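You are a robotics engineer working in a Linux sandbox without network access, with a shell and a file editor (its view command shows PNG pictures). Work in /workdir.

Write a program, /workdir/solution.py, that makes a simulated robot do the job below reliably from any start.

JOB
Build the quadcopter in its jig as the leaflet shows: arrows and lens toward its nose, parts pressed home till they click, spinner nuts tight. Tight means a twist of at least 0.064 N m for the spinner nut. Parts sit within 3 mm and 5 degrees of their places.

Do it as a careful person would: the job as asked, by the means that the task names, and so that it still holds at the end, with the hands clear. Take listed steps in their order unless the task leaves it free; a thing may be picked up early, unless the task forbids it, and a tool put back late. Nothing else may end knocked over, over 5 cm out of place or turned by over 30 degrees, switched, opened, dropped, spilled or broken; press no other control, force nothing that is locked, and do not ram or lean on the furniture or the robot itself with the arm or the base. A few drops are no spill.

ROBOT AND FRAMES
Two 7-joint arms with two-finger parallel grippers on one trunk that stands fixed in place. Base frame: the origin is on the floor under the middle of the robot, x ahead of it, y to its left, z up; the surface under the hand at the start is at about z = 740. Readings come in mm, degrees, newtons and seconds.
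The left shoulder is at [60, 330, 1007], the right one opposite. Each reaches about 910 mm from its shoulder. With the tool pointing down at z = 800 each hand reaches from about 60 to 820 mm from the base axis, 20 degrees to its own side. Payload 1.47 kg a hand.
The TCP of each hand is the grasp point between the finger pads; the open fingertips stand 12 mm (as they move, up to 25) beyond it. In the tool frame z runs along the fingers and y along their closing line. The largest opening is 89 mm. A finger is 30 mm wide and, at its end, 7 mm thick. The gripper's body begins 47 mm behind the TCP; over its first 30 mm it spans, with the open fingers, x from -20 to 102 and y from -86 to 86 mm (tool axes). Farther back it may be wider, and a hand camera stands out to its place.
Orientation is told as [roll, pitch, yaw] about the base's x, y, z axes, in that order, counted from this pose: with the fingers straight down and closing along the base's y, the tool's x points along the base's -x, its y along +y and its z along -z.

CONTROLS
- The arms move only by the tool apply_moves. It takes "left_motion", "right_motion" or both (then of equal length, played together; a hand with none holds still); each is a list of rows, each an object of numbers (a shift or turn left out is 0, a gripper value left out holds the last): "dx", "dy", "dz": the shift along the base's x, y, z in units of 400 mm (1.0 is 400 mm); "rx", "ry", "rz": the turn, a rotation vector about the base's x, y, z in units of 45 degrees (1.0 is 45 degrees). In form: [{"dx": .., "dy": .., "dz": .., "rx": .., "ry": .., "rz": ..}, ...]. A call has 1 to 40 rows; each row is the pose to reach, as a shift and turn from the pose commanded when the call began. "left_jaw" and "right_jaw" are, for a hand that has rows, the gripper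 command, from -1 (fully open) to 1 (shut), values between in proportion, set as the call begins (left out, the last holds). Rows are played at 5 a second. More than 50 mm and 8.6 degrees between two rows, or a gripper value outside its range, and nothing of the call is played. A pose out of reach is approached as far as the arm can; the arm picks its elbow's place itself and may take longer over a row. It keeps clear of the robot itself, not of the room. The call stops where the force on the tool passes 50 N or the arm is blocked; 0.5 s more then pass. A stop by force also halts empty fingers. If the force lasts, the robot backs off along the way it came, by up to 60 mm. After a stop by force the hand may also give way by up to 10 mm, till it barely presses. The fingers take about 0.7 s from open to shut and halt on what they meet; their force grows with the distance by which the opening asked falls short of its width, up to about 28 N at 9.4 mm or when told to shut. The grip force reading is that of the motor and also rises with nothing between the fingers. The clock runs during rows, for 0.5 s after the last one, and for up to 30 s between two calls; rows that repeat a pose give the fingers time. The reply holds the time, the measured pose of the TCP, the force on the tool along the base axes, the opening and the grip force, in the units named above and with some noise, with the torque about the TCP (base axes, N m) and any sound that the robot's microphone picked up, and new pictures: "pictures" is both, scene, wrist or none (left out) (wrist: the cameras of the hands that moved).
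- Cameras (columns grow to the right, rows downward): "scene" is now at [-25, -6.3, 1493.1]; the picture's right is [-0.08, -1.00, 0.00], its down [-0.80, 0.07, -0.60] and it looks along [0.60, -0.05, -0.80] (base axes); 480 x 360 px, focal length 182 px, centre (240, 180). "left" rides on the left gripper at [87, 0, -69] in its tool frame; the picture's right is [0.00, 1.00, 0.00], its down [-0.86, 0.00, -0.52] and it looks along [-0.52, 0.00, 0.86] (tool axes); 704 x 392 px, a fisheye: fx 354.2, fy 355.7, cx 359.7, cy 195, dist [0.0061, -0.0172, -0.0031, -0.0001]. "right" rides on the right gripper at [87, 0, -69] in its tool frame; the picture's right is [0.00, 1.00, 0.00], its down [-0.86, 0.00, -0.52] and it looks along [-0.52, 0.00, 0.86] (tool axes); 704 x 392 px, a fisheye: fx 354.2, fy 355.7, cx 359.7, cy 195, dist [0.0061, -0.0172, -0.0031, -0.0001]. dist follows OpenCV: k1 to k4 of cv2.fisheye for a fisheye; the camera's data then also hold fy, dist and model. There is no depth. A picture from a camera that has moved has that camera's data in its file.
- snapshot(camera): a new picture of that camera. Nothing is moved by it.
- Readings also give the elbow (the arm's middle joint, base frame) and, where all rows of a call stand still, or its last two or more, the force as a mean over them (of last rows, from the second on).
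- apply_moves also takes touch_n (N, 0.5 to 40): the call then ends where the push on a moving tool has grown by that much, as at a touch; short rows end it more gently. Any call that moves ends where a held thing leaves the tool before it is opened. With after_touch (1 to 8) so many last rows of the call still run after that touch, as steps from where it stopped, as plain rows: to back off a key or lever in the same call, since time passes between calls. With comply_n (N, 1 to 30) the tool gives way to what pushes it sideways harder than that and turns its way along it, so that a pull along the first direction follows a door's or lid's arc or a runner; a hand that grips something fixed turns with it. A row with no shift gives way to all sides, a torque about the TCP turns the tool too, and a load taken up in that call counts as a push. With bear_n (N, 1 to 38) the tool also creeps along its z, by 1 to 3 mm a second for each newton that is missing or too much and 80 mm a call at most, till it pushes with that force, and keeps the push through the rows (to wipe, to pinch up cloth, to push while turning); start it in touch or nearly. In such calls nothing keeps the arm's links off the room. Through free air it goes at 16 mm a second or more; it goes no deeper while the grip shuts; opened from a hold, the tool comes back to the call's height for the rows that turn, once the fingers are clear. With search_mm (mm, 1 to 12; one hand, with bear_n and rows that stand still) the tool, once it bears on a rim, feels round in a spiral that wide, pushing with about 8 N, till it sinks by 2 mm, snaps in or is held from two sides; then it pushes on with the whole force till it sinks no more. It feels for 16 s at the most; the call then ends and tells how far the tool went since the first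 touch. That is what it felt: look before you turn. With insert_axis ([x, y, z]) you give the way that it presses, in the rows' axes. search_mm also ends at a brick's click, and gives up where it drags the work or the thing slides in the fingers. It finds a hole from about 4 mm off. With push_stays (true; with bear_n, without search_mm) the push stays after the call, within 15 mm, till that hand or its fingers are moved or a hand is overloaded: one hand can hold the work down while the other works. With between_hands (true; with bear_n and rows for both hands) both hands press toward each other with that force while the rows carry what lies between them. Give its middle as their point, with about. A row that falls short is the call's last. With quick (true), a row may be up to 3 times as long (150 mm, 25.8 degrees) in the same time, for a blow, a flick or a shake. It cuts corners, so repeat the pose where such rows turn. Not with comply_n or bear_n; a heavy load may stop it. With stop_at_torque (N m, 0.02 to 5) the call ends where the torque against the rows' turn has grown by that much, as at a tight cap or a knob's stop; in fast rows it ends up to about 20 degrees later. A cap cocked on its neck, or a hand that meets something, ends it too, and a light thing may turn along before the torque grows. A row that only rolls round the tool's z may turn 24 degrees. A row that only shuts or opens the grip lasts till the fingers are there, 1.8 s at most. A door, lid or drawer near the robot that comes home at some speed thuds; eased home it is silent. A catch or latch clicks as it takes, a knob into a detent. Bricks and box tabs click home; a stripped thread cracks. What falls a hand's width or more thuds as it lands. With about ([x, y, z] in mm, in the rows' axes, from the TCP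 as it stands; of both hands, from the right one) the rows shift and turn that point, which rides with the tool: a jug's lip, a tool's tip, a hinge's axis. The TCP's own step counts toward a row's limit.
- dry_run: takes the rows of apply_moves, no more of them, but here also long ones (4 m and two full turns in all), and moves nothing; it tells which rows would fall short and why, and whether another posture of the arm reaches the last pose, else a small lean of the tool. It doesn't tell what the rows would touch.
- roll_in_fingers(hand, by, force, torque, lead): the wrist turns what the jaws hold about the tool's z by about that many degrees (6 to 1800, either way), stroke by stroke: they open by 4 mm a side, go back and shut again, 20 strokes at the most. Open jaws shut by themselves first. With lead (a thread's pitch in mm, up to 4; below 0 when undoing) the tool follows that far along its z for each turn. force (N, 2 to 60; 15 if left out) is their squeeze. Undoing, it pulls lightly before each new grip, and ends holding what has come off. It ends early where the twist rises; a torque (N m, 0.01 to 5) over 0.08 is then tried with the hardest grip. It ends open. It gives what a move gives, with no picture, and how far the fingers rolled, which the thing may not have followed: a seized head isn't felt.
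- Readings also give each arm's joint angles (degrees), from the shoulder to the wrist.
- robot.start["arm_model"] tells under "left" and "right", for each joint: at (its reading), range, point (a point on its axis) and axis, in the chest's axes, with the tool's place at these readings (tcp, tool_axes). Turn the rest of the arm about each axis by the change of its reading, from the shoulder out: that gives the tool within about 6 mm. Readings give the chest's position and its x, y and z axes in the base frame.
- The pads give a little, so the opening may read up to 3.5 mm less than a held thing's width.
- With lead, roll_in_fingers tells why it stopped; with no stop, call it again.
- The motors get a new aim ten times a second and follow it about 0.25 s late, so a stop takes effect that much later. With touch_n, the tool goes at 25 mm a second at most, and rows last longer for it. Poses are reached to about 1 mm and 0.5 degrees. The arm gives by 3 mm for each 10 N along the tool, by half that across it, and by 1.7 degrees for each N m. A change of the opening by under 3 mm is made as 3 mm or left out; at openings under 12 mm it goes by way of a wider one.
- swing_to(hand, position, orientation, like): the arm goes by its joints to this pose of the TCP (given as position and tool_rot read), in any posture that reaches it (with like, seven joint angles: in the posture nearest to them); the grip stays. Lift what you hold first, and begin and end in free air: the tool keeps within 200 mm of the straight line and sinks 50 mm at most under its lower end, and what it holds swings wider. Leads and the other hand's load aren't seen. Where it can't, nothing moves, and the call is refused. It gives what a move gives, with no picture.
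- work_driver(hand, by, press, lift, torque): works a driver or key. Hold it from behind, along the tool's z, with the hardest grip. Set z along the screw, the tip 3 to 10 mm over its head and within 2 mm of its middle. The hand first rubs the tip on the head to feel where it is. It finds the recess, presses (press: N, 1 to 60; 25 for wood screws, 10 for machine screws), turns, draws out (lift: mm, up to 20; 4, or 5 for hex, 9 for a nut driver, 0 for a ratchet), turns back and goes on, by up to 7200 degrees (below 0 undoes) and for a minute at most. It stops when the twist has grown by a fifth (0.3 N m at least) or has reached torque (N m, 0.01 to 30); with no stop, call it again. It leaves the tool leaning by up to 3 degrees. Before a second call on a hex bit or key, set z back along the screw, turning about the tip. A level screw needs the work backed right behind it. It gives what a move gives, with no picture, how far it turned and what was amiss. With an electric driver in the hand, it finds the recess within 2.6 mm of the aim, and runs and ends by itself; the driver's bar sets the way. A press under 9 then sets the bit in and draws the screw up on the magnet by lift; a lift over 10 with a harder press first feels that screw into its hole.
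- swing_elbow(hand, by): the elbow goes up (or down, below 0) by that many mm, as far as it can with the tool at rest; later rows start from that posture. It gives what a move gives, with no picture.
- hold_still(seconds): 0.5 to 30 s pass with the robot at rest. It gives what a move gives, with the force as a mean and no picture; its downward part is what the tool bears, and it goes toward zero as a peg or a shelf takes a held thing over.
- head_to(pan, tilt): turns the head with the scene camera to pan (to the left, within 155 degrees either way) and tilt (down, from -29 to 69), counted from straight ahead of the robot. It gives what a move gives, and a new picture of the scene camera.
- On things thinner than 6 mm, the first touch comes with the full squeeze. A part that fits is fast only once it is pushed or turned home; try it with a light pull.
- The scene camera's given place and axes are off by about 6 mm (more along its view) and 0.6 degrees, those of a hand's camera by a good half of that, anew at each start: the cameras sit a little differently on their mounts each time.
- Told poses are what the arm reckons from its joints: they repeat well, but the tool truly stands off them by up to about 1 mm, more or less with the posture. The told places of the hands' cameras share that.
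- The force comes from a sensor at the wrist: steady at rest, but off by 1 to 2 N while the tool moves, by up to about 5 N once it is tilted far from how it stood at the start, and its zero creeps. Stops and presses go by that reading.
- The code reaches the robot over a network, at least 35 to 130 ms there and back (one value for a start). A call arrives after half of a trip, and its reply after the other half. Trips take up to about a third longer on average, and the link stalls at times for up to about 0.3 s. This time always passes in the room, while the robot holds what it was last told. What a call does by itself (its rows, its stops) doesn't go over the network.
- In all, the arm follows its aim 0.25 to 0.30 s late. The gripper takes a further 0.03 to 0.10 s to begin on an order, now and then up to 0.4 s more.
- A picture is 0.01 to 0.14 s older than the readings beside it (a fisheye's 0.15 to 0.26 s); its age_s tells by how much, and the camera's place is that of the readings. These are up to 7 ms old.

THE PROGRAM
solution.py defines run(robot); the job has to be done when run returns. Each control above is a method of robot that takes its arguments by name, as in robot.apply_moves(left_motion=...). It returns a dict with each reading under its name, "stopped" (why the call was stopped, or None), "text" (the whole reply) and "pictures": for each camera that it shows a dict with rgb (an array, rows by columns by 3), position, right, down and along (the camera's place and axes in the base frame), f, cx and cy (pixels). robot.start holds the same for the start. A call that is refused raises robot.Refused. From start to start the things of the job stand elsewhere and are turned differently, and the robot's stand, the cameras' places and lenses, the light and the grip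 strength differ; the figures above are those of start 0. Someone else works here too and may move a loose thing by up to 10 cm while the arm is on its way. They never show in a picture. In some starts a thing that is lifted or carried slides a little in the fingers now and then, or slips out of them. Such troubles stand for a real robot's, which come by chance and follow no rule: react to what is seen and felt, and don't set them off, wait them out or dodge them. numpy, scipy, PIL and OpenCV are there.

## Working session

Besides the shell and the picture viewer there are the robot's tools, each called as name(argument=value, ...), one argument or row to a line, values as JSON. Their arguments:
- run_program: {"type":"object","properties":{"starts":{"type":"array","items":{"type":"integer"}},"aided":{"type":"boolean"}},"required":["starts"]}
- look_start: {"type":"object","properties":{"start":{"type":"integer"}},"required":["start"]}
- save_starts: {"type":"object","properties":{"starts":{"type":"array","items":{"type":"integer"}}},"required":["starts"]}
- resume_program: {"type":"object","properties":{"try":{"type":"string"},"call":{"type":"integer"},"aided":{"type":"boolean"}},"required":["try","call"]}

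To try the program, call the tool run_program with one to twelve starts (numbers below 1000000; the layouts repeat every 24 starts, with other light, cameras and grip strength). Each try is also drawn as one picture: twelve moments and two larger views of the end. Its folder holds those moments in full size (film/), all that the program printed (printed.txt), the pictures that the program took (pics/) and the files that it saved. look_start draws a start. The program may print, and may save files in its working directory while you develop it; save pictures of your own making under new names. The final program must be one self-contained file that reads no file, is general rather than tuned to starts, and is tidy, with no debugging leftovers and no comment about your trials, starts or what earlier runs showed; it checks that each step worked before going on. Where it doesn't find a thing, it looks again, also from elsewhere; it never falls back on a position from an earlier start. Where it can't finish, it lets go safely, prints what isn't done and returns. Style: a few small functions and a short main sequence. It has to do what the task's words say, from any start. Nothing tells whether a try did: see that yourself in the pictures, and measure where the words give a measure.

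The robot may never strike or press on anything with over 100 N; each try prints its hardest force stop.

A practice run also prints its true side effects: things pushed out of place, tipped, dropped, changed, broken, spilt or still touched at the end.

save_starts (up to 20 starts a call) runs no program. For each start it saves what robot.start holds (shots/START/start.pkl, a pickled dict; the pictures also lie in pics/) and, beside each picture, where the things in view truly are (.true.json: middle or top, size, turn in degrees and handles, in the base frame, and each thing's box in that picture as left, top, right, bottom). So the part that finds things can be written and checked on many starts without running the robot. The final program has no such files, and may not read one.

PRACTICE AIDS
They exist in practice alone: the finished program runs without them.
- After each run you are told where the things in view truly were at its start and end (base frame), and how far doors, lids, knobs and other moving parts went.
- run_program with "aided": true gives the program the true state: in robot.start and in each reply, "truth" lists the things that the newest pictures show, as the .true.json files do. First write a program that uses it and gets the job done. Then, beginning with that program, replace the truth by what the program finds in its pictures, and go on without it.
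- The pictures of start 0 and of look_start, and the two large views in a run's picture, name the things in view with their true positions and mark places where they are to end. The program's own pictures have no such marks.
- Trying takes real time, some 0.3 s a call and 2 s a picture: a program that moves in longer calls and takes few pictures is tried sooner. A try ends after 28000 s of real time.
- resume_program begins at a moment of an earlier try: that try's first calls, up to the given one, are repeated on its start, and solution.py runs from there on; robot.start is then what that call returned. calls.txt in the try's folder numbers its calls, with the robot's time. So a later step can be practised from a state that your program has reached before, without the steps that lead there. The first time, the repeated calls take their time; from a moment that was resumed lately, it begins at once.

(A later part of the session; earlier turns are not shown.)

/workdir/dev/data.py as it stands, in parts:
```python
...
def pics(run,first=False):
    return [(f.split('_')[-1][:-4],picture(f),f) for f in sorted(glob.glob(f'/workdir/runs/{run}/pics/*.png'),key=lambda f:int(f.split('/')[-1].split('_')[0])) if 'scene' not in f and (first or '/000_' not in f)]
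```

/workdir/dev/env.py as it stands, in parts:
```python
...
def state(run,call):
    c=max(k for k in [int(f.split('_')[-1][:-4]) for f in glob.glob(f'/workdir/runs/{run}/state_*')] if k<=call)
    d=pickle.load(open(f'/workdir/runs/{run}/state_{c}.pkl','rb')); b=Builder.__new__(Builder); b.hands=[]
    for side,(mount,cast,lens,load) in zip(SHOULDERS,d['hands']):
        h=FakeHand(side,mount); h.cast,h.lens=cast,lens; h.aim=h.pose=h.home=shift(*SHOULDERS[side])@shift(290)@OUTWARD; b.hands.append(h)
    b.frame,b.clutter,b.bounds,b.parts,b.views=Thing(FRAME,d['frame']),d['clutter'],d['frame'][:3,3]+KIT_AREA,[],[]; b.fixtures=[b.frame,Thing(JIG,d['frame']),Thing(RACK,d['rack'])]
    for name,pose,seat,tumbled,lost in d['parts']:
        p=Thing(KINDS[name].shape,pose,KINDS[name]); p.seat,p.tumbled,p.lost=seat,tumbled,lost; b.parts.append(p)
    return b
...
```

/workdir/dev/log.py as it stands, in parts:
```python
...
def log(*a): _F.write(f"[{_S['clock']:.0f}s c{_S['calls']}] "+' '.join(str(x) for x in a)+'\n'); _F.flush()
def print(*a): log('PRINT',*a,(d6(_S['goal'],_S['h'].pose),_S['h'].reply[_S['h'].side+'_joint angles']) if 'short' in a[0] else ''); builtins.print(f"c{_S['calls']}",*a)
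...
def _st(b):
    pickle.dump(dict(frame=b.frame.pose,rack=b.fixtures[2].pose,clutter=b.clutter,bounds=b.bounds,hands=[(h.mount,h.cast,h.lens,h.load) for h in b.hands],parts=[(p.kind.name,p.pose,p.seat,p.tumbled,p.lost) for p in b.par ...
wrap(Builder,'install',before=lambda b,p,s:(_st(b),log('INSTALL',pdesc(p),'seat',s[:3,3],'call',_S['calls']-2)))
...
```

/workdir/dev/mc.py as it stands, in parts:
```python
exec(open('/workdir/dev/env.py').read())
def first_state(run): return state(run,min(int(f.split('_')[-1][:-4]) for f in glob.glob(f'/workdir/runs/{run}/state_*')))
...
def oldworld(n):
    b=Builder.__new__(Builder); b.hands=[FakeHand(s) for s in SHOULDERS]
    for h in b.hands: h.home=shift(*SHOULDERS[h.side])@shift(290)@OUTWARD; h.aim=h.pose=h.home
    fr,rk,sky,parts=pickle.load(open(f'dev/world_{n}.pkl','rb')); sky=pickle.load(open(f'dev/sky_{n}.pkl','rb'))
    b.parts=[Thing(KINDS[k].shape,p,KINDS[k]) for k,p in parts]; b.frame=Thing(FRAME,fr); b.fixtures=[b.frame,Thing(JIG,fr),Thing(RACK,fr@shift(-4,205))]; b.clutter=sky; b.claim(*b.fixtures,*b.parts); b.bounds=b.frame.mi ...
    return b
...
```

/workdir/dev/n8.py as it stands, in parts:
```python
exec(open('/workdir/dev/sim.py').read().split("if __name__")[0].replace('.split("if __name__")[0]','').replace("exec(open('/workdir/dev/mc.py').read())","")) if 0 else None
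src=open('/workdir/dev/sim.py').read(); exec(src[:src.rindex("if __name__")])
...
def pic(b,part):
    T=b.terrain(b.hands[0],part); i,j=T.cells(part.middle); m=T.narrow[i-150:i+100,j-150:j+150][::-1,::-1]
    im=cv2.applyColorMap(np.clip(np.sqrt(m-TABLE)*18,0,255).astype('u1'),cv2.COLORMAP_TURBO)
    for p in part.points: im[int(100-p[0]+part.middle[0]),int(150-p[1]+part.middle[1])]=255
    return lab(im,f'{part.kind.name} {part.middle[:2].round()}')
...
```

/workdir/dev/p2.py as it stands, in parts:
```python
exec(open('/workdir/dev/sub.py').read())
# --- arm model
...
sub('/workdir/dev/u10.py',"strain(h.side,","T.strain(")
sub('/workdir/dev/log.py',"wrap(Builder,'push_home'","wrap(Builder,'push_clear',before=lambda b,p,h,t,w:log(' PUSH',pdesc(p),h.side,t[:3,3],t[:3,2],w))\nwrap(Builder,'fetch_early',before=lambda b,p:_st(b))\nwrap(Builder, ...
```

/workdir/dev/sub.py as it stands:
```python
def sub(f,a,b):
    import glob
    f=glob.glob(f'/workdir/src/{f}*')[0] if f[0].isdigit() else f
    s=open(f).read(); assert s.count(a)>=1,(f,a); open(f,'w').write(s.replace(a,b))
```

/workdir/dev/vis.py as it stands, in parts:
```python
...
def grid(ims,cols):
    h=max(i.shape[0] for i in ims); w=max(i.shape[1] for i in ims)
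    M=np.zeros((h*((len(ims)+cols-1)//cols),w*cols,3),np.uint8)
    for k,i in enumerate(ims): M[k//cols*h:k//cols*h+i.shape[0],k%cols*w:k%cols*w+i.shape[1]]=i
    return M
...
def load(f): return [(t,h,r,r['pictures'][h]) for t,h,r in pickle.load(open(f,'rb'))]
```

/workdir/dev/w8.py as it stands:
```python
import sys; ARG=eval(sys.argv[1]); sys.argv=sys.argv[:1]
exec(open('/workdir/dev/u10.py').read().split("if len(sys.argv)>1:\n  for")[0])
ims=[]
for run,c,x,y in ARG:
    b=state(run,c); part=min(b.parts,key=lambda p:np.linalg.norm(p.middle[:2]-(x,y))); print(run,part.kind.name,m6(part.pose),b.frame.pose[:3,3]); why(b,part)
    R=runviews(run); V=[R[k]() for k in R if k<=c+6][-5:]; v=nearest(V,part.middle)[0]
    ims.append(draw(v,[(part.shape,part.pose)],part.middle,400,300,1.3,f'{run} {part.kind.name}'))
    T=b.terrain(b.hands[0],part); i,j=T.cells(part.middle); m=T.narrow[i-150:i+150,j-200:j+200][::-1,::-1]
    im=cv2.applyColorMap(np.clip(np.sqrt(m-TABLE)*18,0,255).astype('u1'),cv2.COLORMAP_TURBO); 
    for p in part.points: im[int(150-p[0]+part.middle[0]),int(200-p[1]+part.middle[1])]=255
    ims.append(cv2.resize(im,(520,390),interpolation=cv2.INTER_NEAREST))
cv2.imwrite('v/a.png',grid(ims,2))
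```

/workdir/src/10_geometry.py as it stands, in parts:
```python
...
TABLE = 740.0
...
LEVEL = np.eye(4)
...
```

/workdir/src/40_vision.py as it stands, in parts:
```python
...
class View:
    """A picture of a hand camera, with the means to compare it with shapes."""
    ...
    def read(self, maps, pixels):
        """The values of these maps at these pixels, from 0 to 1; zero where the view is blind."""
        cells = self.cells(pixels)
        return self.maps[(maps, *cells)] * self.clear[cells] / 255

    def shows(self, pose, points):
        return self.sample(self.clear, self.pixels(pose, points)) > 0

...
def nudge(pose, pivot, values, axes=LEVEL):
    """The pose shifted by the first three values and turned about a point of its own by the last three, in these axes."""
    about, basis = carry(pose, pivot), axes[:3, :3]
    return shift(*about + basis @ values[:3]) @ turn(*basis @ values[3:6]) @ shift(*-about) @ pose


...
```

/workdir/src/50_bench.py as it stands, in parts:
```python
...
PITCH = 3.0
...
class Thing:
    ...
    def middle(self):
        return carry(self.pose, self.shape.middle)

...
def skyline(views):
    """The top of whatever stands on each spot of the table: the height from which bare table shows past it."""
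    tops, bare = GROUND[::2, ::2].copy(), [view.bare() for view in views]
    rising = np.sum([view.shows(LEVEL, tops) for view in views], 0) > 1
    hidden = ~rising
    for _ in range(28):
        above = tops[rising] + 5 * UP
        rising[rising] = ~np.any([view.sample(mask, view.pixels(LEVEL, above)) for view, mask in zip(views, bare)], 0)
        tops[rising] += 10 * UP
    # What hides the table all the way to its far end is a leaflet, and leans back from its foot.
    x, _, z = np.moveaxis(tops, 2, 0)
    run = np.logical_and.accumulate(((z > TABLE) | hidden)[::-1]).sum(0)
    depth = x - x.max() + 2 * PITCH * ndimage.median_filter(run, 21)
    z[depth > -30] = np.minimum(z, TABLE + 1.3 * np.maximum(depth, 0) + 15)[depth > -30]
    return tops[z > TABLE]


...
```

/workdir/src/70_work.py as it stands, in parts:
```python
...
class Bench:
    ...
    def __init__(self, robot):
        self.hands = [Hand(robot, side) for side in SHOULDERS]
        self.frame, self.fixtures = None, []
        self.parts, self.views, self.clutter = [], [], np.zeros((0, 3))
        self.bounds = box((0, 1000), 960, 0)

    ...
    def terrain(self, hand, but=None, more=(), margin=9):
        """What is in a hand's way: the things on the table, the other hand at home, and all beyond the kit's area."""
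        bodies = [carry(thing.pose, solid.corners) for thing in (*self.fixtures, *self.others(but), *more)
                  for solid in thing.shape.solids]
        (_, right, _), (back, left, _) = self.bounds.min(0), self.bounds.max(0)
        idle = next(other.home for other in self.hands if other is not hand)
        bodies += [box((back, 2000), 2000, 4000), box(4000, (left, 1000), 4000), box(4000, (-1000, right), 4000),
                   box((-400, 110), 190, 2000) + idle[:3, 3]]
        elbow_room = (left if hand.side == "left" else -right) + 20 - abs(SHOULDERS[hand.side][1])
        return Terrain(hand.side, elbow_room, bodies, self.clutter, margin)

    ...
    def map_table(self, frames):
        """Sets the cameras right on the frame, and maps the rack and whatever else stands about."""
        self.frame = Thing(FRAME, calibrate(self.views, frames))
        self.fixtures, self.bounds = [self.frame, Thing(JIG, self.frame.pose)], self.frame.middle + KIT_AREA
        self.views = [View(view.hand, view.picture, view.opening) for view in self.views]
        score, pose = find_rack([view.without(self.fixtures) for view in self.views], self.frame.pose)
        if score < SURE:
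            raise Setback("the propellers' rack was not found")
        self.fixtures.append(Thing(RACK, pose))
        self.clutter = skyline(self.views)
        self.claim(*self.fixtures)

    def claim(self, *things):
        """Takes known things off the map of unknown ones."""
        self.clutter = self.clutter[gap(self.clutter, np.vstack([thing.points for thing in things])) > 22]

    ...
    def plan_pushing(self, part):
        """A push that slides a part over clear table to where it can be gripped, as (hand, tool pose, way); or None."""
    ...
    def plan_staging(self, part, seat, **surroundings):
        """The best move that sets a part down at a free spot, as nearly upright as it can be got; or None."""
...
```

```bash
cd /workdir; cat src/20_shapes.py; cat src/40_vision.py
```

```text
# ---------------------------------------------------------------- shapes

def box(x, y, z):
    """The corners of a box. Each argument is a span, or a size that is centred on zero."""
    return np.array(list(product(*[(-s / 2, s / 2) if np.isscalar(s) else s for s in (x, y, z)])), float)


def lathe(*profile, x=0.0, y=0.0, sides=24):
    """The corners of a round body, from pairs of radius and height."""
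    around = np.arange(sides) * 2 * np.pi / sides
    return np.array([(x + r * np.cos(a), y + r * np.sin(a), z) for r, z in profile for a in around])


def rod(radius, z0, z1, **where):
    return lathe((radius, z0), (radius, z1), **where)


def film(z):
    """The span of a mark that is painted on a face at this height."""
    return z - 0.2, z + 0.2


def along(a, b, pitch):
    n = max(1, round(np.linalg.norm(b - a) / pitch))
    return a + (b - a) * ((np.arange(n) + 0.5) / n)[:, None]


class Solid:
    """A convex body of one colour. One without a colour only hides things and stands in the way."""

    def __init__(self, colour, corners):
        self.colour, self.hull = colour, ConvexHull(corners)
        self.corners = corners[self.hull.vertices]
        self.planes = np.unique(self.hull.equations.round(6), axis=0)
        self.middle = (corners.min(0) + corners.max(0)) / 2
        self.radius = np.linalg.norm(corners - self.middle, axis=1).max()
        self.painted = self.hull.volume < 0.21 * self.hull.area

    def edges(self, pitch):
        """Points along the edges, each with its tangent, the normals of its two faces and the way inward."""
        hull = self.hull
        for i, (corners, others) in enumerate(zip(hull.simplices, hull.neighbors)):
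            for k, j in enumerate(others):
                n, m = hull.equations[i, :3], hull.equations[j, :3]
                if j > i and n @ m < 0.9999:
                    a, b = hull.points[np.delete(corners, k)]
                    if np.linalg.norm(b - a) > 0.5:
                        yield from ((p, unit(b - a), n, m, unit(self.middle - p)) for p in along(a, b, pitch))

    def skin(self, pitch):
        """Points spread evenly over the surface, each with its normal."""
        a, b, c = self.hull.points[self.hull.simplices].transpose(1, 0, 2)
        area = np.cumsum(np.linalg.norm(np.cross(b - a, c - a), axis=1) / 2)
        k = np.arange(max(8, int(area[-1] / pitch ** 2))) + 0.5
        face = np.searchsorted(area, k / len(k) * area[-1])
        u, v = np.sqrt(k * 0.7549 % 1)[:, None], (k * 0.5698 % 1)[:, None]
        return np.stack([a[face] * (1 - u) + b[face] * u * (1 - v) + c[face] * u * v, self.hull.equations[face, :3]], 1)

    def hides(self, eye, points):
        """Which of the points lie behind or within this body, seen from the eye."""
        ray, to = points - eye, self.middle - eye
        hidden = (ray @ to) ** 2 > (to @ to - self.radius ** 2) * (ray * ray).sum(1)
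        if hidden.any():
            rate = ray[hidden] @ self.planes[:, :3].T + 1e-9
            cut = -(self.planes[:, :3] @ eye + self.planes[:, 3] + 0.1) / rate
            hidden[hidden] = np.where(rate < 0, cut, 0).max(1) < np.where(rate > 0, np.minimum(cut, 1), 1).min(1)
        return hidden

    def depth(self, points):
        """How far within this body the points lie; below zero outside it."""
        return -(points @ self.planes[:, :3].T + self.planes[:, 3]).max(-1)


class Shape:
    """A set of convex bodies, sampled to be compared with pictures and with the gripper."""

    def __init__(self, *bodies, pitch=1.5):
        self.solids = [Solid(*body) for body in bodies]
        self.corners = np.vstack([solid.corners for solid in self.solids])
        self.middle = (self.corners.min(0) + self.corners.max(0)) / 2
        self.radius = np.linalg.norm(self.corners - self.middle, axis=1).max()
        self.edges, self.edge_colours, self.painted = self.bare([np.array(list(s.edges(pitch))) for s in self.solids])
        self.skin, self.skin_colours, self.marks = self.bare([solid.skin(1.5 * pitch) for solid in self.solids])
        self.surface = np.vstack([self.edges[:, 0], self.skin[:, 0]])

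    def bare(self, samples):
        """Those samples of the bodies that no other body covers, with their colours and whether they are paint."""
        owner = np.repeat(np.arange(len(samples)), [len(rows) for rows in samples])
        rows = np.concatenate(samples)
        bare = np.all([(owner == k) | (solid.depth(rows[:, 0]) < 0.01) for k, solid in enumerate(self.solids)], 0)
        colours = np.array([COLOURS.index(solid.colour) if solid.colour else -1 for solid in self.solids])
        return rows[bare], colours[owner[bare]], np.array([solid.painted for solid in self.solids])[owner[bare]]

    def hides(self, eye, points):
        return np.any([solid.hides(eye, points) for solid in self.solids], 0)

    def outline(self, eye):
        """The edges that show from the eye: points, tangents, ways inward, colours, and whether the colour ends."""
        points, tangents, n, m, inward = self.edges.transpose(1, 0, 2)
        sight = unit(eye - points)
        a, b, sharp = dot(sight, n)[:, 0], dot(sight, m)[:, 0], dot(n, m) < 0.6
        shows = ((a * b < 0) | (sharp[:, 0] & (a > 0.15) & (b > 0.15))) & (self.edge_colours >= 0)
        shows[shows] = ~self.hides(eye, points[shows])
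        tangents = np.where(sharp, tangents, unit(np.cross(n + m, sight)))
        return [rows[shows] for rows in (points, tangents, inward, self.edge_colours, (a * b < 0) | self.painted)]

    def faces(self, eye):
        """The points of the skin that show from the eye, their normals, colours, and whether they belong to a mark."""
        points, normals = self.skin.transpose(1, 0, 2)
        shows = (dot(unit(eye - points), normals)[:, 0] > 0.3) & (self.skin_colours >= 0)
        shows[shows] = ~self.hides(eye, points[shows])
        return [rows[shows] for rows in (points, normals, self.skin_colours, self.marks)]


# ---------------------------------------------------------------- pictures

EDGE_MAPS = len(COLOURS)
BEARINGS = 12
CHROMA = np.float32([[1, 0], [-0.5, 0.866], [-0.5, -0.866]])
WARM = np.float32([0.8, 0.6])


def ramp(value, low, high):
    return np.clip((value - low) / (high - low), 0, 1)


def blur(image, sigma):
    return cv2.GaussianBlur(image, (0, 0), sigma)


def disc(size):
    return cv2.getStructuringElement(cv2.MORPH_ELLIPSE, (size, size))


def tint_of(rgb):
    """Colour without brightness, as two values whose angle is the hue."""
    return rgb @ CHROMA / (rgb.sum(-1, keepdims=True) + 6)


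def slopes(image):
    return [cv2.Sobel(image, cv2.CV_32F, *order, scale=1 / 8) for order in ((1, 0), (0, 1))]


def table_colour(rgb, cast):
    """For each pixel, the colour that the bare table has around it."""
    small = cv2.resize(rgb, None, fx=0.25, fy=0.25, interpolation=cv2.INTER_AREA)
    tint, steep = tint_of(small / cast), np.hypot(*slopes(np.log(small.sum(2) + 20)))
    plain = np.exp(-dot(tint, tint) / 0.05 ** 2 - (steep[..., None] / 0.06) ** 2) * (small.sum(2, keepdims=True) > 120)
    layers = np.dstack([small * plain, plain]).astype(np.float32)
    layers = blur(layers, 4) + 0.1 * blur(layers, 14) + 1e-3 * np.float32([*cast * np.median(small), 1])
    return cv2.resize(layers[..., :3] / layers[..., 3:], rgb.shape[1::-1])


def colour_maps(rgb):
    """How well each pixel matches each of the colours; the picture is given as a multiple of the table's."""
    tint, level = tint_of(blur(rgb, 0.7) * 120), rgb.mean(2)
    saturation, hue = cv2.cartToPolar(tint[..., 0], tint[..., 1], angleInDegrees=True)
    for middle, tolerance, least in HUES.values():
        match = ramp(abs((hue - middle + 180) % 360 - 180), 1.6 * tolerance, 0.6 * tolerance)
        yield match * ramp(saturation, 0.5 * least, 1.2 * least) * ramp(level, 0.08, 0.2)
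    cool = -tint @ WARM
    neutral = ramp(saturation, 0.24, 0.16) * ramp(abs(tint @ (WARM[::-1] * (1, -1))), 0.07, 0.035)
    yield ramp(level, 0.55, 0.35) * ramp(saturation * level, 0.11, 0.06)
    yield neutral * ramp(cool, 0.01, 0.06)
    yield neutral * ramp(cool + 0.12 * np.maximum(level - 1, 0), 0, 0.05) * ramp(level, 0.4, 0.55)
    yield neutral * ramp(cool + 0.08 * abs(level - 0.9), 0, 0.04) * ramp(level, 0.3, 0.5)
    yield from [neutral * ramp(cool + 0.1 * np.maximum(level - 1, 0), 0.003, 0.035) * ramp(level, 0.3, 0.5)] * 2
    yield np.maximum(ramp(saturation, 0.14, 0.24), ramp(level, 0.35, 0.2))
    yield blur(cv2.dilate(ramp(level - blur(level, 3), 0.12, 0.25) * ramp(level, 1.05, 1.25), disc(11)), 1.5)
    yield ramp(level, 0.9, 0.6)
    yield ramp(abs(level - blur(level, 1.5)) / (level + 1e-3), 0.02, 0.1)
    yield np.ones_like(level)


def edge_maps(rgb):
    """How strong an edge each pixel has, for each bearing of its normal."""
    gx, gy = slopes(np.dstack([np.log(rgb.mean(2) + 15), 2.5 * tint_of(blur(rgb, 0.7) + 8)]))
    xx, xy, yy = (blur(dot(a, b)[..., 0], 0.8) for a, b in ((gx, gx), (gx, gy), (gy, gy)))
    for a in np.arange(BEARINGS) * 2 * np.pi / BEARINGS:
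        energy = np.maximum((xx - yy) * float(np.cos(a)) + 2 * xy * float(np.sin(a)) - 0.5 * (xx + yy), 0) * 2
        yield np.sqrt(energy) / (np.sqrt(xx + yy) + 0.035)


class View:
    """A picture of a hand camera, with the means to compare it with shapes."""

    def __init__(self, hand, picture, opening):
        self.hand, self.picture, self.opening = hand, picture, opening
        self.told = camera_pose(picture)
        self.size = np.array(picture["rgb"].shape[1::-1])
        self.rgb = blur(picture["rgb"].astype(np.float32), 0.65)
        self.clear = np.zeros(self.size[::-1], np.uint8)
        cv2.circle(self.clear, (int(picture["cx"]), int(picture["cy"])), 345, 1, -1)
        self.clear[[0, -1]] = self.clear[:, [0, -1]] = 0
        fingers = [box(*spans) for spans in gripper_boxes(opening)[:8]]
        self.clear = self.masked([(self.told @ inverse(hand.lens), corners) for corners in fingers])

    @property
    def camera(self):
        return self.told @ self.hand.mount

    @cached_property
    def maps(self):
        layers = chain(colour_maps(self.rgb / table_colour(self.rgb, self.hand.cast)), edge_maps(self.rgb))
        return np.array([(255 * layer).astype(np.uint8) for layer in layers]) * self.clear

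    @cached_property
    def plain(self):
        """The pixels that are smooth and of the table's colour."""
        tint = tint_of(blur(self.rgb, 1.2) / self.hand.cast)
        return (dot(tint, tint)[..., 0] < 0.09 ** 2) & (tint @ WARM > -0.035) & (self.maps[EDGE_MAPS:].max(0) < 110)

    def masked(self, bodies):
        """The mask of usable pixels, less those that show these bodies, each given as a pose and its corners."""
        mask = self.clear.copy()
        for pose, corners in bodies:
            cv2.fillConvexPoly(mask, cv2.convexHull(self.pixels(pose, corners).round().astype(np.int32)), 0)
        return np.minimum(self.clear, cv2.erode(mask | (1 - self.clear), np.ones((5, 5), np.uint8)))

    def without(self, things):
        """This view, blind where it shows one of the things."""
        view = copy(self)
        view.clear = self.masked([(thing.pose, solid.corners) for thing in things for solid in thing.shape.solids])
        view.maps, view.plain = self.maps, self.plain
        return view

    def bare(self):
        """The pixels that belong to a wide stretch of bare table."""
        stretches = ndimage.label(cv2.erode(self.plain * self.clear, disc(9)))[0]
        wide = (np.bincount(stretches.ravel())[stretches] > 6000) & (stretches > 0)
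        return cv2.dilate(wide.astype(np.uint8), disc(11)) * self.clear

    def pixels(self, pose, points):
        """Where the points of a thing at this pose lie in the picture."""
        lens = self.picture
        x, y, z = np.moveaxis(carry(inverse(self.camera) @ pose, points), -1, 0)
        off = np.hypot(x, y) + 1e-9
        a = np.minimum(np.arctan2(off, z), 1.4)
        scale = a * np.polyval([*lens["dist"][::-1], 1], a * a) / off
        return np.stack([lens["cx"] + lens["f"] * scale * x, lens["cy"] + lens["fy"] * scale * y], -1)

    def eye(self, pose):
        return (inverse(pose) @ self.camera)[:3, 3]

    def range_to(self, points):
        return np.linalg.norm(points - self.camera[:3, 3], axis=-1)

    def cells(self, pixels):
        return tuple(np.clip(pixels[..., k] + 0.5, 0, self.size[k] - 1).astype(np.int32) for k in (1, 0))

    def sample(self, mask, pixels):
        return mask[self.cells(pixels)]

    def read(self, maps, pixels):
        """The values of these maps at these pixels, from 0 to 1; zero where the view is blind."""
        cells = self.cells(pixels)
        return self.maps[(maps, *cells)] * self.clear[cells] / 255

    def shows(self, pose, points):
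        return self.sample(self.clear, self.pixels(pose, points)) > 0

    def outline(self, shape, pose):
        """The edges to expect: points, pixels, outward normals, colours, and whether the colour ends there."""
        rows = shape.outline(self.eye(pose))
        shown = self.shows(pose, rows[0])
        points, tangents, inward, colours, ends = (column[shown] for column in rows)
        pixels = self.pixels(pose, points)
        normals = unit(self.pixels(pose, points + 0.1 * tangents) - pixels)[:, ::-1] * (1, -1)
        normals *= np.where(dot(normals, self.pixels(pose, points + 0.1 * inward) - pixels) > 0, -1, 1)
        return points, pixels, normals, colours, ends

    def template(self, shape, pose):
        """What to expect of a shape here: pixels, the map to read at each and its weight; and the share that shows."""
        outline, faces = self.outline(shape, pose)[1:], shape.faces(self.eye(pose))
        shown = self.shows(pose, faces[0])
        if shown.sum() < 5 or outline[-1].sum() < 5:
            return np.zeros((0, 2)), np.zeros(0, int), np.zeros(0), 0
        terms = (self.mirror_terms if shape is NUT else self.paint_terms)(shape, pose, outline, [rows[shown] for rows in faces])
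        rows = [(at[weights != 0], np.broadcast_to(maps, len(at))[weights != 0], weights[weights != 0]) for at, maps, weights in terms]
        return *(np.concatenate(column) for column in zip(*rows)), shown.mean()

    def paint_terms(self, shape, pose, outline, faces):
        """What speaks for a painted thing: its edges, each of its colours, and marks that stand out from the ground colour."""
        (rim, outward, colours, ends), (points, _, paint, marks) = outline, faces
        skin, ground = self.pixels(pose, points), COLOURS.index(shape.solids[0].colour)
        evenly = lambda shares: shares / max(shares.sum(), 2)
        yield rim, edge_map(outward), 0.5 * evenly(1 + ends)
        yield rim + 3.5 * outward, colours, -0.3 * evenly(ends)
        yield skin, paint, 0.5 * evenly(np.bincount(paint)[paint] ** -0.5)
        for colour in set(paint[marks]) if ground in paint else []:
            yield skin, ground, 0.2 * evenly(paint == ground) - 0.2 * evenly(marks & (paint == colour))

    def mirror_terms(self, _, pose, outline, faces):
        """What speaks for a polished nut, whose looks depend on whether a spot mirrors the ceiling or the table."""
        (rim, outward, _, ends), (points, normals, paint, hole) = outline, faces
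        skin, sight = self.pixels(pose, points), unit(self.eye(pose) - points)
        rise, seen = (2 * dot(sight, normals) * normals - sight) @ pose[2, :3], dot(sight, normals)[:, 0]
        dome, flat, lit = paint == COLOURS.index("chrome"), normals[:, 2] < -0.5, ramp(rise, 0.1, 0.8)
        step = outward * self.picture["f"] / self.range_to(pose[:3, 3])
        zones = {name: (rim + far * step, which / ends.sum())
                 for name, far, which in (("rim", 0, ends), ("seam", 0, ~ends), ("near", 2, ends), ("far", 6, ends))}
        for name, which in (("ribs", ~dome & ~flat), ("lit ribs", ~dome * ~flat * lit), ("dome", dome), ("lit dome", dome * lit),
                            ("base", flat & ~hole), ("hole", hole), ("underside", ~hole * ramp(rise, 0, -0.4))):
            zones[name] = skin, seen * which / np.sqrt(seen.sum() * (seen @ which) + 1e-6)
        axis = np.diff(self.pixels(pose, [(0, 0, 0), (0, 0, 1)]), axis=0)
        edges = {"edge": edge_map(outward), "lengthwise": edge_map(axis[:, ::-1] * (1, -1))}
        for name, (pixels, shares) in zones.items():
            for look, weight in NUT_LOOKS[name].items():
                yield pixels, edges[look] if look in edges else COLOURS.index(look), weight * shares

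    def edges(self, shape, pose, reach):
        """For points of the outline, the likeliest edge within reach: points, pixels found, normals and weights."""
        points, pixels, normals, colours, ends = self.outline(shape, pose)
        if len(points) < 8:
            return points, pixels, normals, np.zeros(len(points))
        offsets = np.arange(-2 * reach - 2, 2 * reach + 2.1, 0.5)
        line = pixels[:, None] + normals[:, None] * offsets[:, None]
        strip = sum(cv2.remap(self.rgb, np.float32(line + normals[:, None, ::-1] * (side, -side)), None,
                              cv2.INTER_CUBIC, borderMode=cv2.BORDER_REPLICATE) for side in (-1.3, 0, 1.3)) / 3
        step = np.linalg.norm((strip[:, 2:] - strip[:, :-2]) @ np.c_[np.full(3, 0.33), 0.8 * CHROMA], axis=2)
        step /= strip.mean((1, 2))[:, None] + 15
        before, here, after, line, offsets = step[:, :-2], step[:, 1:-1], step[:, 2:], line[:, 2:-2], offsets[2:-2]
        inner, outer = (self.read(colours[:, None], line + side * normals[:, None]) for side in (-2.2, 2.2))
        merit = (here >= before) * (here > after) * here / (here + 0.05) * (0.25 + 0.75 * inner)
        merit *= np.where(ends[:, None], 1 - 0.6 * outer, 0.2 + 0.5 * outer) * self.sample(self.clear, line)
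        best = np.arange(len(points)), (merit * np.exp(-(offsets / reach) ** 2 / 2)).argmax(1)
        finer = 0.25 * np.clip((before - after) / (before - 2 * here + after - 1e-6), -1, 1)[best]
        spacing = min(1, 150 / self.range_to(carry(pose, shape.middle)))
        return points, line[best] + normals * finer[:, None], normals, merit[best] * spacing


def edge_map(normals):
    return EDGE_MAPS + np.round(np.arctan2(normals[:, 1], normals[:, 0]) * BEARINGS / np.pi).astype(int) % BEARINGS


def nearest(views, point, count=3):
    """The views that show this point best."""
    merit = lambda view: view.shows(LEVEL, point + box(20, 20, 10)).mean() / view.range_to(point)
    return [view for view in sorted(views, key=merit, reverse=True)[:count] if merit(view)]


# ---------------------------------------------------------------- fitting shapes to pictures

ON_TABLE = (6, 6, 1e-3, 1e-3, 1e-3, 12)
ANYHOW = (6, 6, 3, 6, 6, 12)


def likeness(views, shape, pose, offsets=np.zeros((1, 3))):
    """How well the views agree with the shape at this pose, for each offset of it: about 0 to 1."""
    middle = carry(pose, shape.middle)
    total, weight, closest = np.zeros(len(offsets)), 0, min([view.range_to(middle) for view in views], default=1)
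    for view in views:
        pixels, layers, weights, share = view.template(shape, pose)
        share *= (closest / view.range_to(middle)) ** 2
        moved = view.pixels(LEVEL, middle + offsets) - view.pixels(LEVEL, middle)
        total += share * (view.read(layers, pixels + moved[:, None]) @ weights)
        weight += share
    return total / max(weight, 0.3)


def scan(views, shape, poses, reach, axes=np.eye(3)[:2]):
    """For each pose, the best place for the shape within reach along two axes: (likeness, pose), best first."""
    line = np.linspace(-reach, reach, 2 * int(min(8, np.ceil(reach / 1.2))) + 1)
    offsets = np.array(list(product(line, line))) @ axes
    scores = [likeness(views, shape, pose, offsets) for pose in poses]
    return ranked((score.max(), shift(*offsets[score.argmax()]) @ pose) for score, pose in zip(scores, poses))


def ranked(fits):
    return sorted(fits, key=lambda fit: -fit[0])


def adjust(views, shape, place, spread, reaches=(4, 2.5, 1.5, 1, 1), starts=None):
    """The values for which place(values) best lays the shape's outline on edges; each stays within about its spread."""
    spread = np.array(spread, float)
    values = np.zeros(len(spread))
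    for reach in reaches:
        found = [view.edges(shape, pose, reach) for view, pose in zip(views, starts or [place(values)] * len(views))]
        starts, weights = None, np.concatenate([rows[3] for rows in found])

        def misses(trial):
            pose = place(trial)
            return np.concatenate([dot(view.pixels(pose, points) - pixels, normals)[:, 0]
                                   for view, (points, pixels, normals, _) in zip(views, found)])

        miss = misses(values)
        slope = np.column_stack([(misses(values + 1e-3 * step) - miss) / 1e-3 for step in np.diag(spread)])
        change = np.zeros(len(spread))
        for width in (4 * reach, reach, 0.6 * reach, 0.6 * reach):
            trust = weights / (1 + ((miss + slope @ change) / width) ** 2) / max(1, reach) ** 2
            change = -np.linalg.solve(slope.T * trust @ slope + np.eye(len(spread)), slope.T * trust @ miss + values / spread)
        values = values + change * spread
    return values


def nudge(pose, pivot, values, axes=LEVEL):
    """The pose shifted by the first three values and turned about a point of its own by the last three, in these axes."""
    about, basis = carry(pose, pivot), axes[:3, :3]
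    return shift(*about + basis @ values[:3]) @ turn(*basis @ values[3:6]) @ shift(*-about) @ pose


def refine(views, shape, pose, spread=ON_TABLE, axes=LEVEL):
    place = lambda values: nudge(pose, shape.middle, values, axes)
    return place(adjust(views, shape, place, spread))


def climb(views, shape, pose):
    """The pose after tilting and lifting it, by ever smaller steps, wherever that makes it agree better."""
    ways = np.diag([0, 0, 0.3, 1, 1, 1])[1:]
    for size in (24, 16, 12, 8, 5):
        pose = scan(views, shape, [nudge(pose, shape.middle, size * way) for way in (*ways, *-ways[1:])], size / 3)[0][1]
    return pose


def best_fit(views, shape, poses, reach, spread=ON_TABLE, leaning=False):
    """The pose near one of these that agrees best with the views, as (likeness, pose). It may lean if need be."""
    fits = []
    for _, rough in scan(views, shape, poses, reach)[:3] if views else []:
        near = scan(views, shape, [nudge(rough, shape.middle, (0, 0, 0, 0, 0, a)) for a in (-4, 0, 4)], 2.4)[0][1]
        fits.append((0, refine(views, shape, near, spread)))
        if leaning:
            fits.append((0.04, refine(views, shape, climb(views, shape, rough), ANYHOW)))
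    return ranked([(likeness(views, shape, pose)[0] - doubt, pose) for doubt, pose in fits] + [(0, poses[0])])[0]
```

```bash
cd /workdir; cat > /tmp/e.py <<'E'
exec(open('/workdir/dev/sub.py').read())
sub('50','''    """The top of whatever stands on each spot of the table: the height from which bare table shows past it."""''',
'''    """The tops of the leaflets, and of all else on the table: on each spot, the height from which bare table shows."""''')
sub('50','''    run = np.logical_and.accumulate(((z > TABLE) | hidden)[::-1]).sum(0)
    depth = x - x.max() + 2 * PITCH * ndimage.median_filter(run, 21)
    z[depth > -30] = np.minimum(z, TABLE + 1.3 * np.maximum(depth, 0) + 15)[depth > -30]
    return tops[z > TABLE]
''','''    run = ndimage.median_filter(np.logical_and.accumulate(((z > TABLE) | hidden)[::-1]).sum(0), 21)
    depth = x - x.max() + 2 * PITCH * run
    z[depth > -30] = np.minimum(z, TABLE + 1.3 * np.maximum(depth, 0) + 15)[depth > -30]
    leaflet = (depth > 0) & (run > 20)
    shadow = ndimage.binary_dilation(leaflet, np.ones((5, 9)))
    return tops[leaflet & (z > TABLE)], tops[~shadow & (z > TABLE)]
''')
sub('70','''        self.parts, self.views, self.clutter = [], [], np.zeros((0, 3))
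''','''        self.parts, self.views = [], []
        self.leaflets = self.clutter = np.zeros((0, 3))
''')
sub('70','bodies, self.clutter, margin)','bodies, np.vstack([self.leaflets, self.clutter]), margin)')
sub('70','self.clutter = skyline(self.views)','self.leaflets, self.clutter = skyline(self.views)')
sub('dev/log.py','clutter=b.clutter,','clutter=b.clutter,leaflets=b.leaflets,')
sub('dev/log.py',"    for name,pose,seat,tumbled,lost in d['parts']:","    b.leaflets=d.get('leaflets',np.zeros((0,3)))\n    for name,pose,seat,tumbled,lost in d['parts']:")
sub('dev/env.py',"    for name,pose,seat,tumbled,lost in d['parts']:","    b.leaflets=d.get('leaflets',np.zeros((0,3)))\n    for name,pose,seat,tumbled,lost in d['parts']:")
sub('dev/mc.py',"b.clutter=sky;","b.clutter=sky; b.leaflets=np.zeros((0,3));")
E
python /tmp/e.py; cat > dev/o3.py <<'E'
exec(open('/workdir/dev/n8.py').read().split("J=[")[0])
ims=[]
for run,c,xy in (('044_start63',460,(842,-411)),('044_start66',700,(875,-207))):
    b=state(run,c); H={h.side:h for h in b.hands}
    b.leaflets,b.clutter=skyline([View(H[s],p,89) for s,p,f in pics(run)[:14]]); b.claim(*b.fixtures,*state(run,0 if 0 else min(int(f.split('_')[-1][:-4]) for f in glob.glob(f'/workdir/runs/{run}/state_*'))).parts)
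    part=min(b.parts,key=lambda p:np.linalg.norm(p.middle[:2]-xy)); ims.append(cv2.resize(pic(b,part),None,fx=2,fy=2,interpolation=0))
    p0=part.pose; s=''
    for k in range(-40,41,10):
        part.pose=nudge(p0,part.shape.middle,(0,0,0,0,0,k)); s+='X' if b.plan_staging(part,LEVEL) else 'm' if b.plan_staging(part,LEVEL,margin=3) else '.'
    part.pose=p0; print(run,s,b.plan_pushing(part))
cv2.imwrite('v/a.png',grid(ims,2))
E
rm -f v/a.png; time python dev/o3.py
```

```text
044_start63 mXX...... None
044_start66 ...mXX... (<__main__.FakeHand object at 0x7fec693732f0>, array([[   0.78,    0.41,    0.47,  821.64],
       [   0.12,   -0.84,    0.53, -226.2 ],
       [   0.61,   -0.35,   -0.71,  772.09],
       [   0.  ,    0.  ,    0.  ,    1.  ]]), array([55.,  0.,  0.]))
real	0m20.281s
user	0m19.866s
sys	0m0.392s
```

View /workdir/v/a.png

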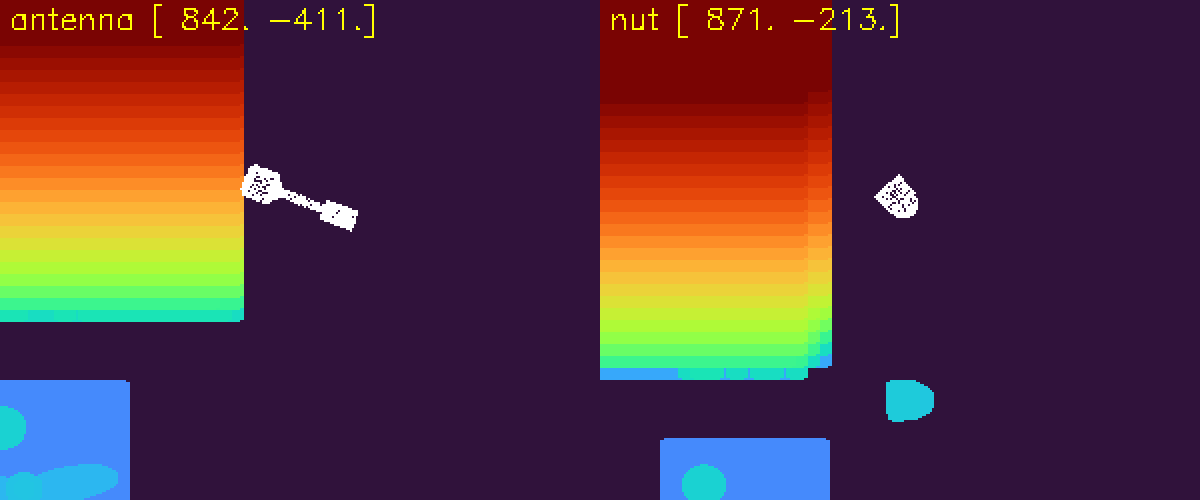

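```bash
cd /workdir; python - <<'E'
import json,glob
for f in sorted(glob.glob('shots/15/pics/*.true.json')):
    for t in json.load(open(f))['things']:
        if 'anten' in t['name'] or 'leaf' in t['name']: print(f,t)
E
ls runs | tail -22; ls runs/044_start63 | head -30; ls shots
```

```text
040_start23
041_start12
041_start13
041_start14
041_start15
041_start20
042_start36
042_start37
042_start39
042_start40
042_start41
042_start42
042_start43
042_start45
044_start60
044_start61
044_start63
044_start65
044_start66
044_start67
044_start69
044_start70
calls.txt
film
film.png
log.txt
pics
printed.txt
solution.py
state_114.pkl
state_136.pkl
state_160.pkl
state_179.pkl
state_206.pkl
state_225.pkl
state_251.pkl
state_283.pkl
state_299.pkl
state_320.pkl
state_348.pkl
state_376.pkl
state_403.pkl
state_431.pkl
state_451.pkl
state_456.pkl
state_460.pkl
state_464.pkl
state_468.pkl
state_472.pkl
state_476.pkl
state_480.pkl
state_484.pkl
0
1
10
108
11
12
13
132
14
15
16
17
18
19
2
20
21
22
23
3
36
4
45
5
6
60
69
7
8
84
9
93
```

```bash
cd /workdir; cat dev/u10.py; rm -f v/a.png; python dev/w8.py "[('044_start63',460,842,-411)]"
```

```text
import sys; __name__='x'
exec(open('/workdir/dev/u4.py').read())
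def why(b,part,most=65):
    ch=grips(part.kind.name); starts=np.array([part.pose@t for t in part.kind.twins])
    for h in b.hands:
        T=b.terrain(h,part); c=np.array([leaning_costs(s,ch,most) for s in starts]); w,g=np.nonzero(np.isfinite(c)); P=starts[w]@ch.tools[g]
        ok=np.isfinite(T.strain(P)); ok2=ok&np.isfinite(T.strain(P@shift(z=-50))); out=f'  {h.side} grips {len(P)} reach {ok.sum()} standoff {ok2.sum()}'
        P,W=P[ok2],ch.widths[g][ok2]
        for wd in set(W):
            fin,body=gripper_points(wd+5,wd+3); Q=P[W==wd]; hb,hn,hf=T.headroom(T.wide,Q,body),T.headroom(T.narrow,Q,body),T.headroom(T.narrow,Q,fin)
            out+=f' | w{wd} lean {lean(Q).min():.0f}-{lean(Q).max():.0f} body {hb.max():.0f} narrow {hn.max():.0f} fingers {hf.max():.1f} both {((hb>6)&(hf>.45)).sum()}'
        print(out)
if len(sys.argv)>1:
  for n,x,y in eval(sys.argv[1]):
    b=world(n); part=min(b.parts,key=lambda p:np.linalg.norm(p.middle[:2]-(x,y))); print(n,part.kind.name); why(b,part)
044_start63 antenna [ 831.72 -438.4   744.91  -50.93   74.72   54.61] [614.7  -79.42 741.2 ]
  left grips 2856 reach 0 standoff 0
  right grips 2856 reach 144 standoff 136 | w58.0 lean 20-60 body -65 narrow -51 fingers -44.9 both 0
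```

View /workdir/v/a.png

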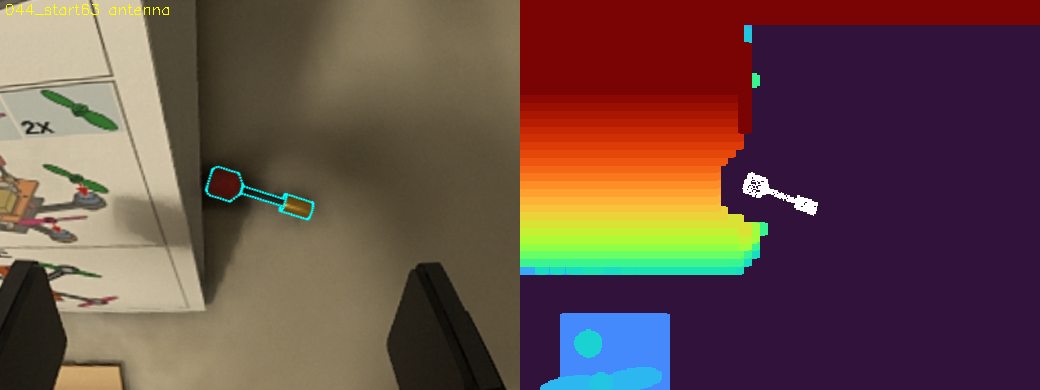

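```bash
cd /workdir; for r in 041_start15 042_start39 044_start63; do echo $r; grep -h "examine.*antenna" runs/$r/log.txt | head -3; tail -n 3 runs/$r/printed.txt; done; python - <<'E'
import json,glob
for f in sorted(glob.glob('/workdir/shots/15/pics/*.true.json')):
    print(f,[(t['name'],t['centre']) for t in json.load(open(f))['things']])
E
```

```text
041_start15
c54 Stopped: no clear way was found for the right hand.
c58 Not fitted: 4 x motor, 1 x speed controller, 1 x flight controller, 1 x receiver, 1 x camera, 1 x deck, 1 x puck, 1 x antenna, 1 x battery, 2 x pink propeller, 2 x green propeller, 4 x nut.
042_start39
[177s c67]   examine True antenna@[ 841.5 -413.   746.9] tilt86 0.66 
c344 Trying the flight controller again: no way to grip it was found.
c344 Stopped: the flight controller could not be fitted.
c350 Not fitted: 1 x flight controller, 1 x receiver, 1 x camera, 1 x deck, 1 x puck, 1 x antenna, 1 x battery, 2 x pink propeller, 2 x green propeller, 4 x nut.
044_start63
[174s c68]   examine True antenna@[ 842.4 -411.6  746.9] tilt86 0.68 
[889s c458]   examine True antenna@[ 842.1 -411.5  746.9] tilt86 0.74 
[896s c462]   examine True antenna@[ 842.3 -411.5  746.9] tilt86 0.74 
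c514 Trying the antenna again: no way to grip it was found.
c514 Stopped: the antenna could not be fitted.
c520 Not fitted: 1 x antenna, 1 x battery, 2 x pink propeller, 2 x green propeller, 4 x nut.
/workdir/shots/15/pics/000_left.true.json [('green propeller', [510.0, -286.0, 760.0]), ('pink propeller', [594.0, -284.0, 750.0]), ('green propeller', [545.0, -296.0, 750.0]), ('pink propeller', [698.0, -275.0, 750.0]), ('speed controller', [494.0, -123.0, 744.0]), ('brushless motor', [346.0, -275.0, 752.0]), ('brushless motor', [681.0, -368.0, 752.0]), ('spinner nut', [399.0, -272.0, 748.0]), ('brushless motor', [391.0, -182.0, 752.0]), ('spinner nut', [469.0, -183.0, 748.0]), ('brushless motor', [637.0, -459.0, 752.0]), ('spinner nut', [679.0, -520.0, 748.0]), ('flight controller', [841.0, 103.0, 744.0]), ('nose camera', [673.0, 73.0, 750.0]), ('radio receiver', [605.0, 168.0, 749.0]), ('top deck', [566.0, 90.0, 755.0])]
/workdir/shots/15/pics/000_right.true.json [('green propeller', [510.0, -286.0, 760.0]), ('pink propeller', [594.0, -284.0, 750.0]), ('green propeller', [545.0, -296.0, 750.0]), ('pink propeller', [698.0, -275.0, 750.0]), ('speed controller', [494.0, -123.0, 744.0]), ('brushless motor', [346.0, -275.0, 752.0]), ('brushless motor', [681.0, -368.0, 752.0]), ('spinner nut', [399.0, -272.0, 748.0]), ('brushless motor', [391.0, -182.0, 752.0]), ('spinner nut', [469.0, -183.0, 748.0]), ('brushless motor', [637.0, -459.0, 752.0]), ('spinner nut', [679.0, -520.0, 748.0]), ('flight controller', [841.0, 103.0, 744.0]), ('nose camera', [673.0, 73.0, 750.0]), ('radio receiver', [605.0, 168.0, 749.0]), ('top deck', [566.0, 90.0, 755.0])]
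/workdir/shots/15/pics/000_scene.true.json [('green propeller', [510.0, -286.0, 760.0]), ('pink propeller', [594.0, -284.0, 750.0]), ('green propeller', [545.0, -296.0, 750.0]), ('pink propeller', [698.0, -275.0, 750.0]), ('speed controller', [494.0, -123.0, 744.0]), ('brushless motor', [346.0, -275.0, 752.0]), ('brushless motor', [681.0, -368.0, 752.0]), ('spinner nut', [399.0, -272.0, 748.0]), ('brushless motor', [391.0, -182.0, 752.0]), ('spinner nut', [469.0, -183.0, 748.0]), ('brushless motor', [637.0, -459.0, 752.0]), ('spinner nut', [679.0, -520.0, 748.0]), ('flight controller', [841.0, 103.0, 744.0]), ('nose camera', [673.0, 73.0, 750.0]), ('radio receiver', [605.0, 168.0, 749.0]), ('top deck', [566.0, 90.0, 755.0])]
```

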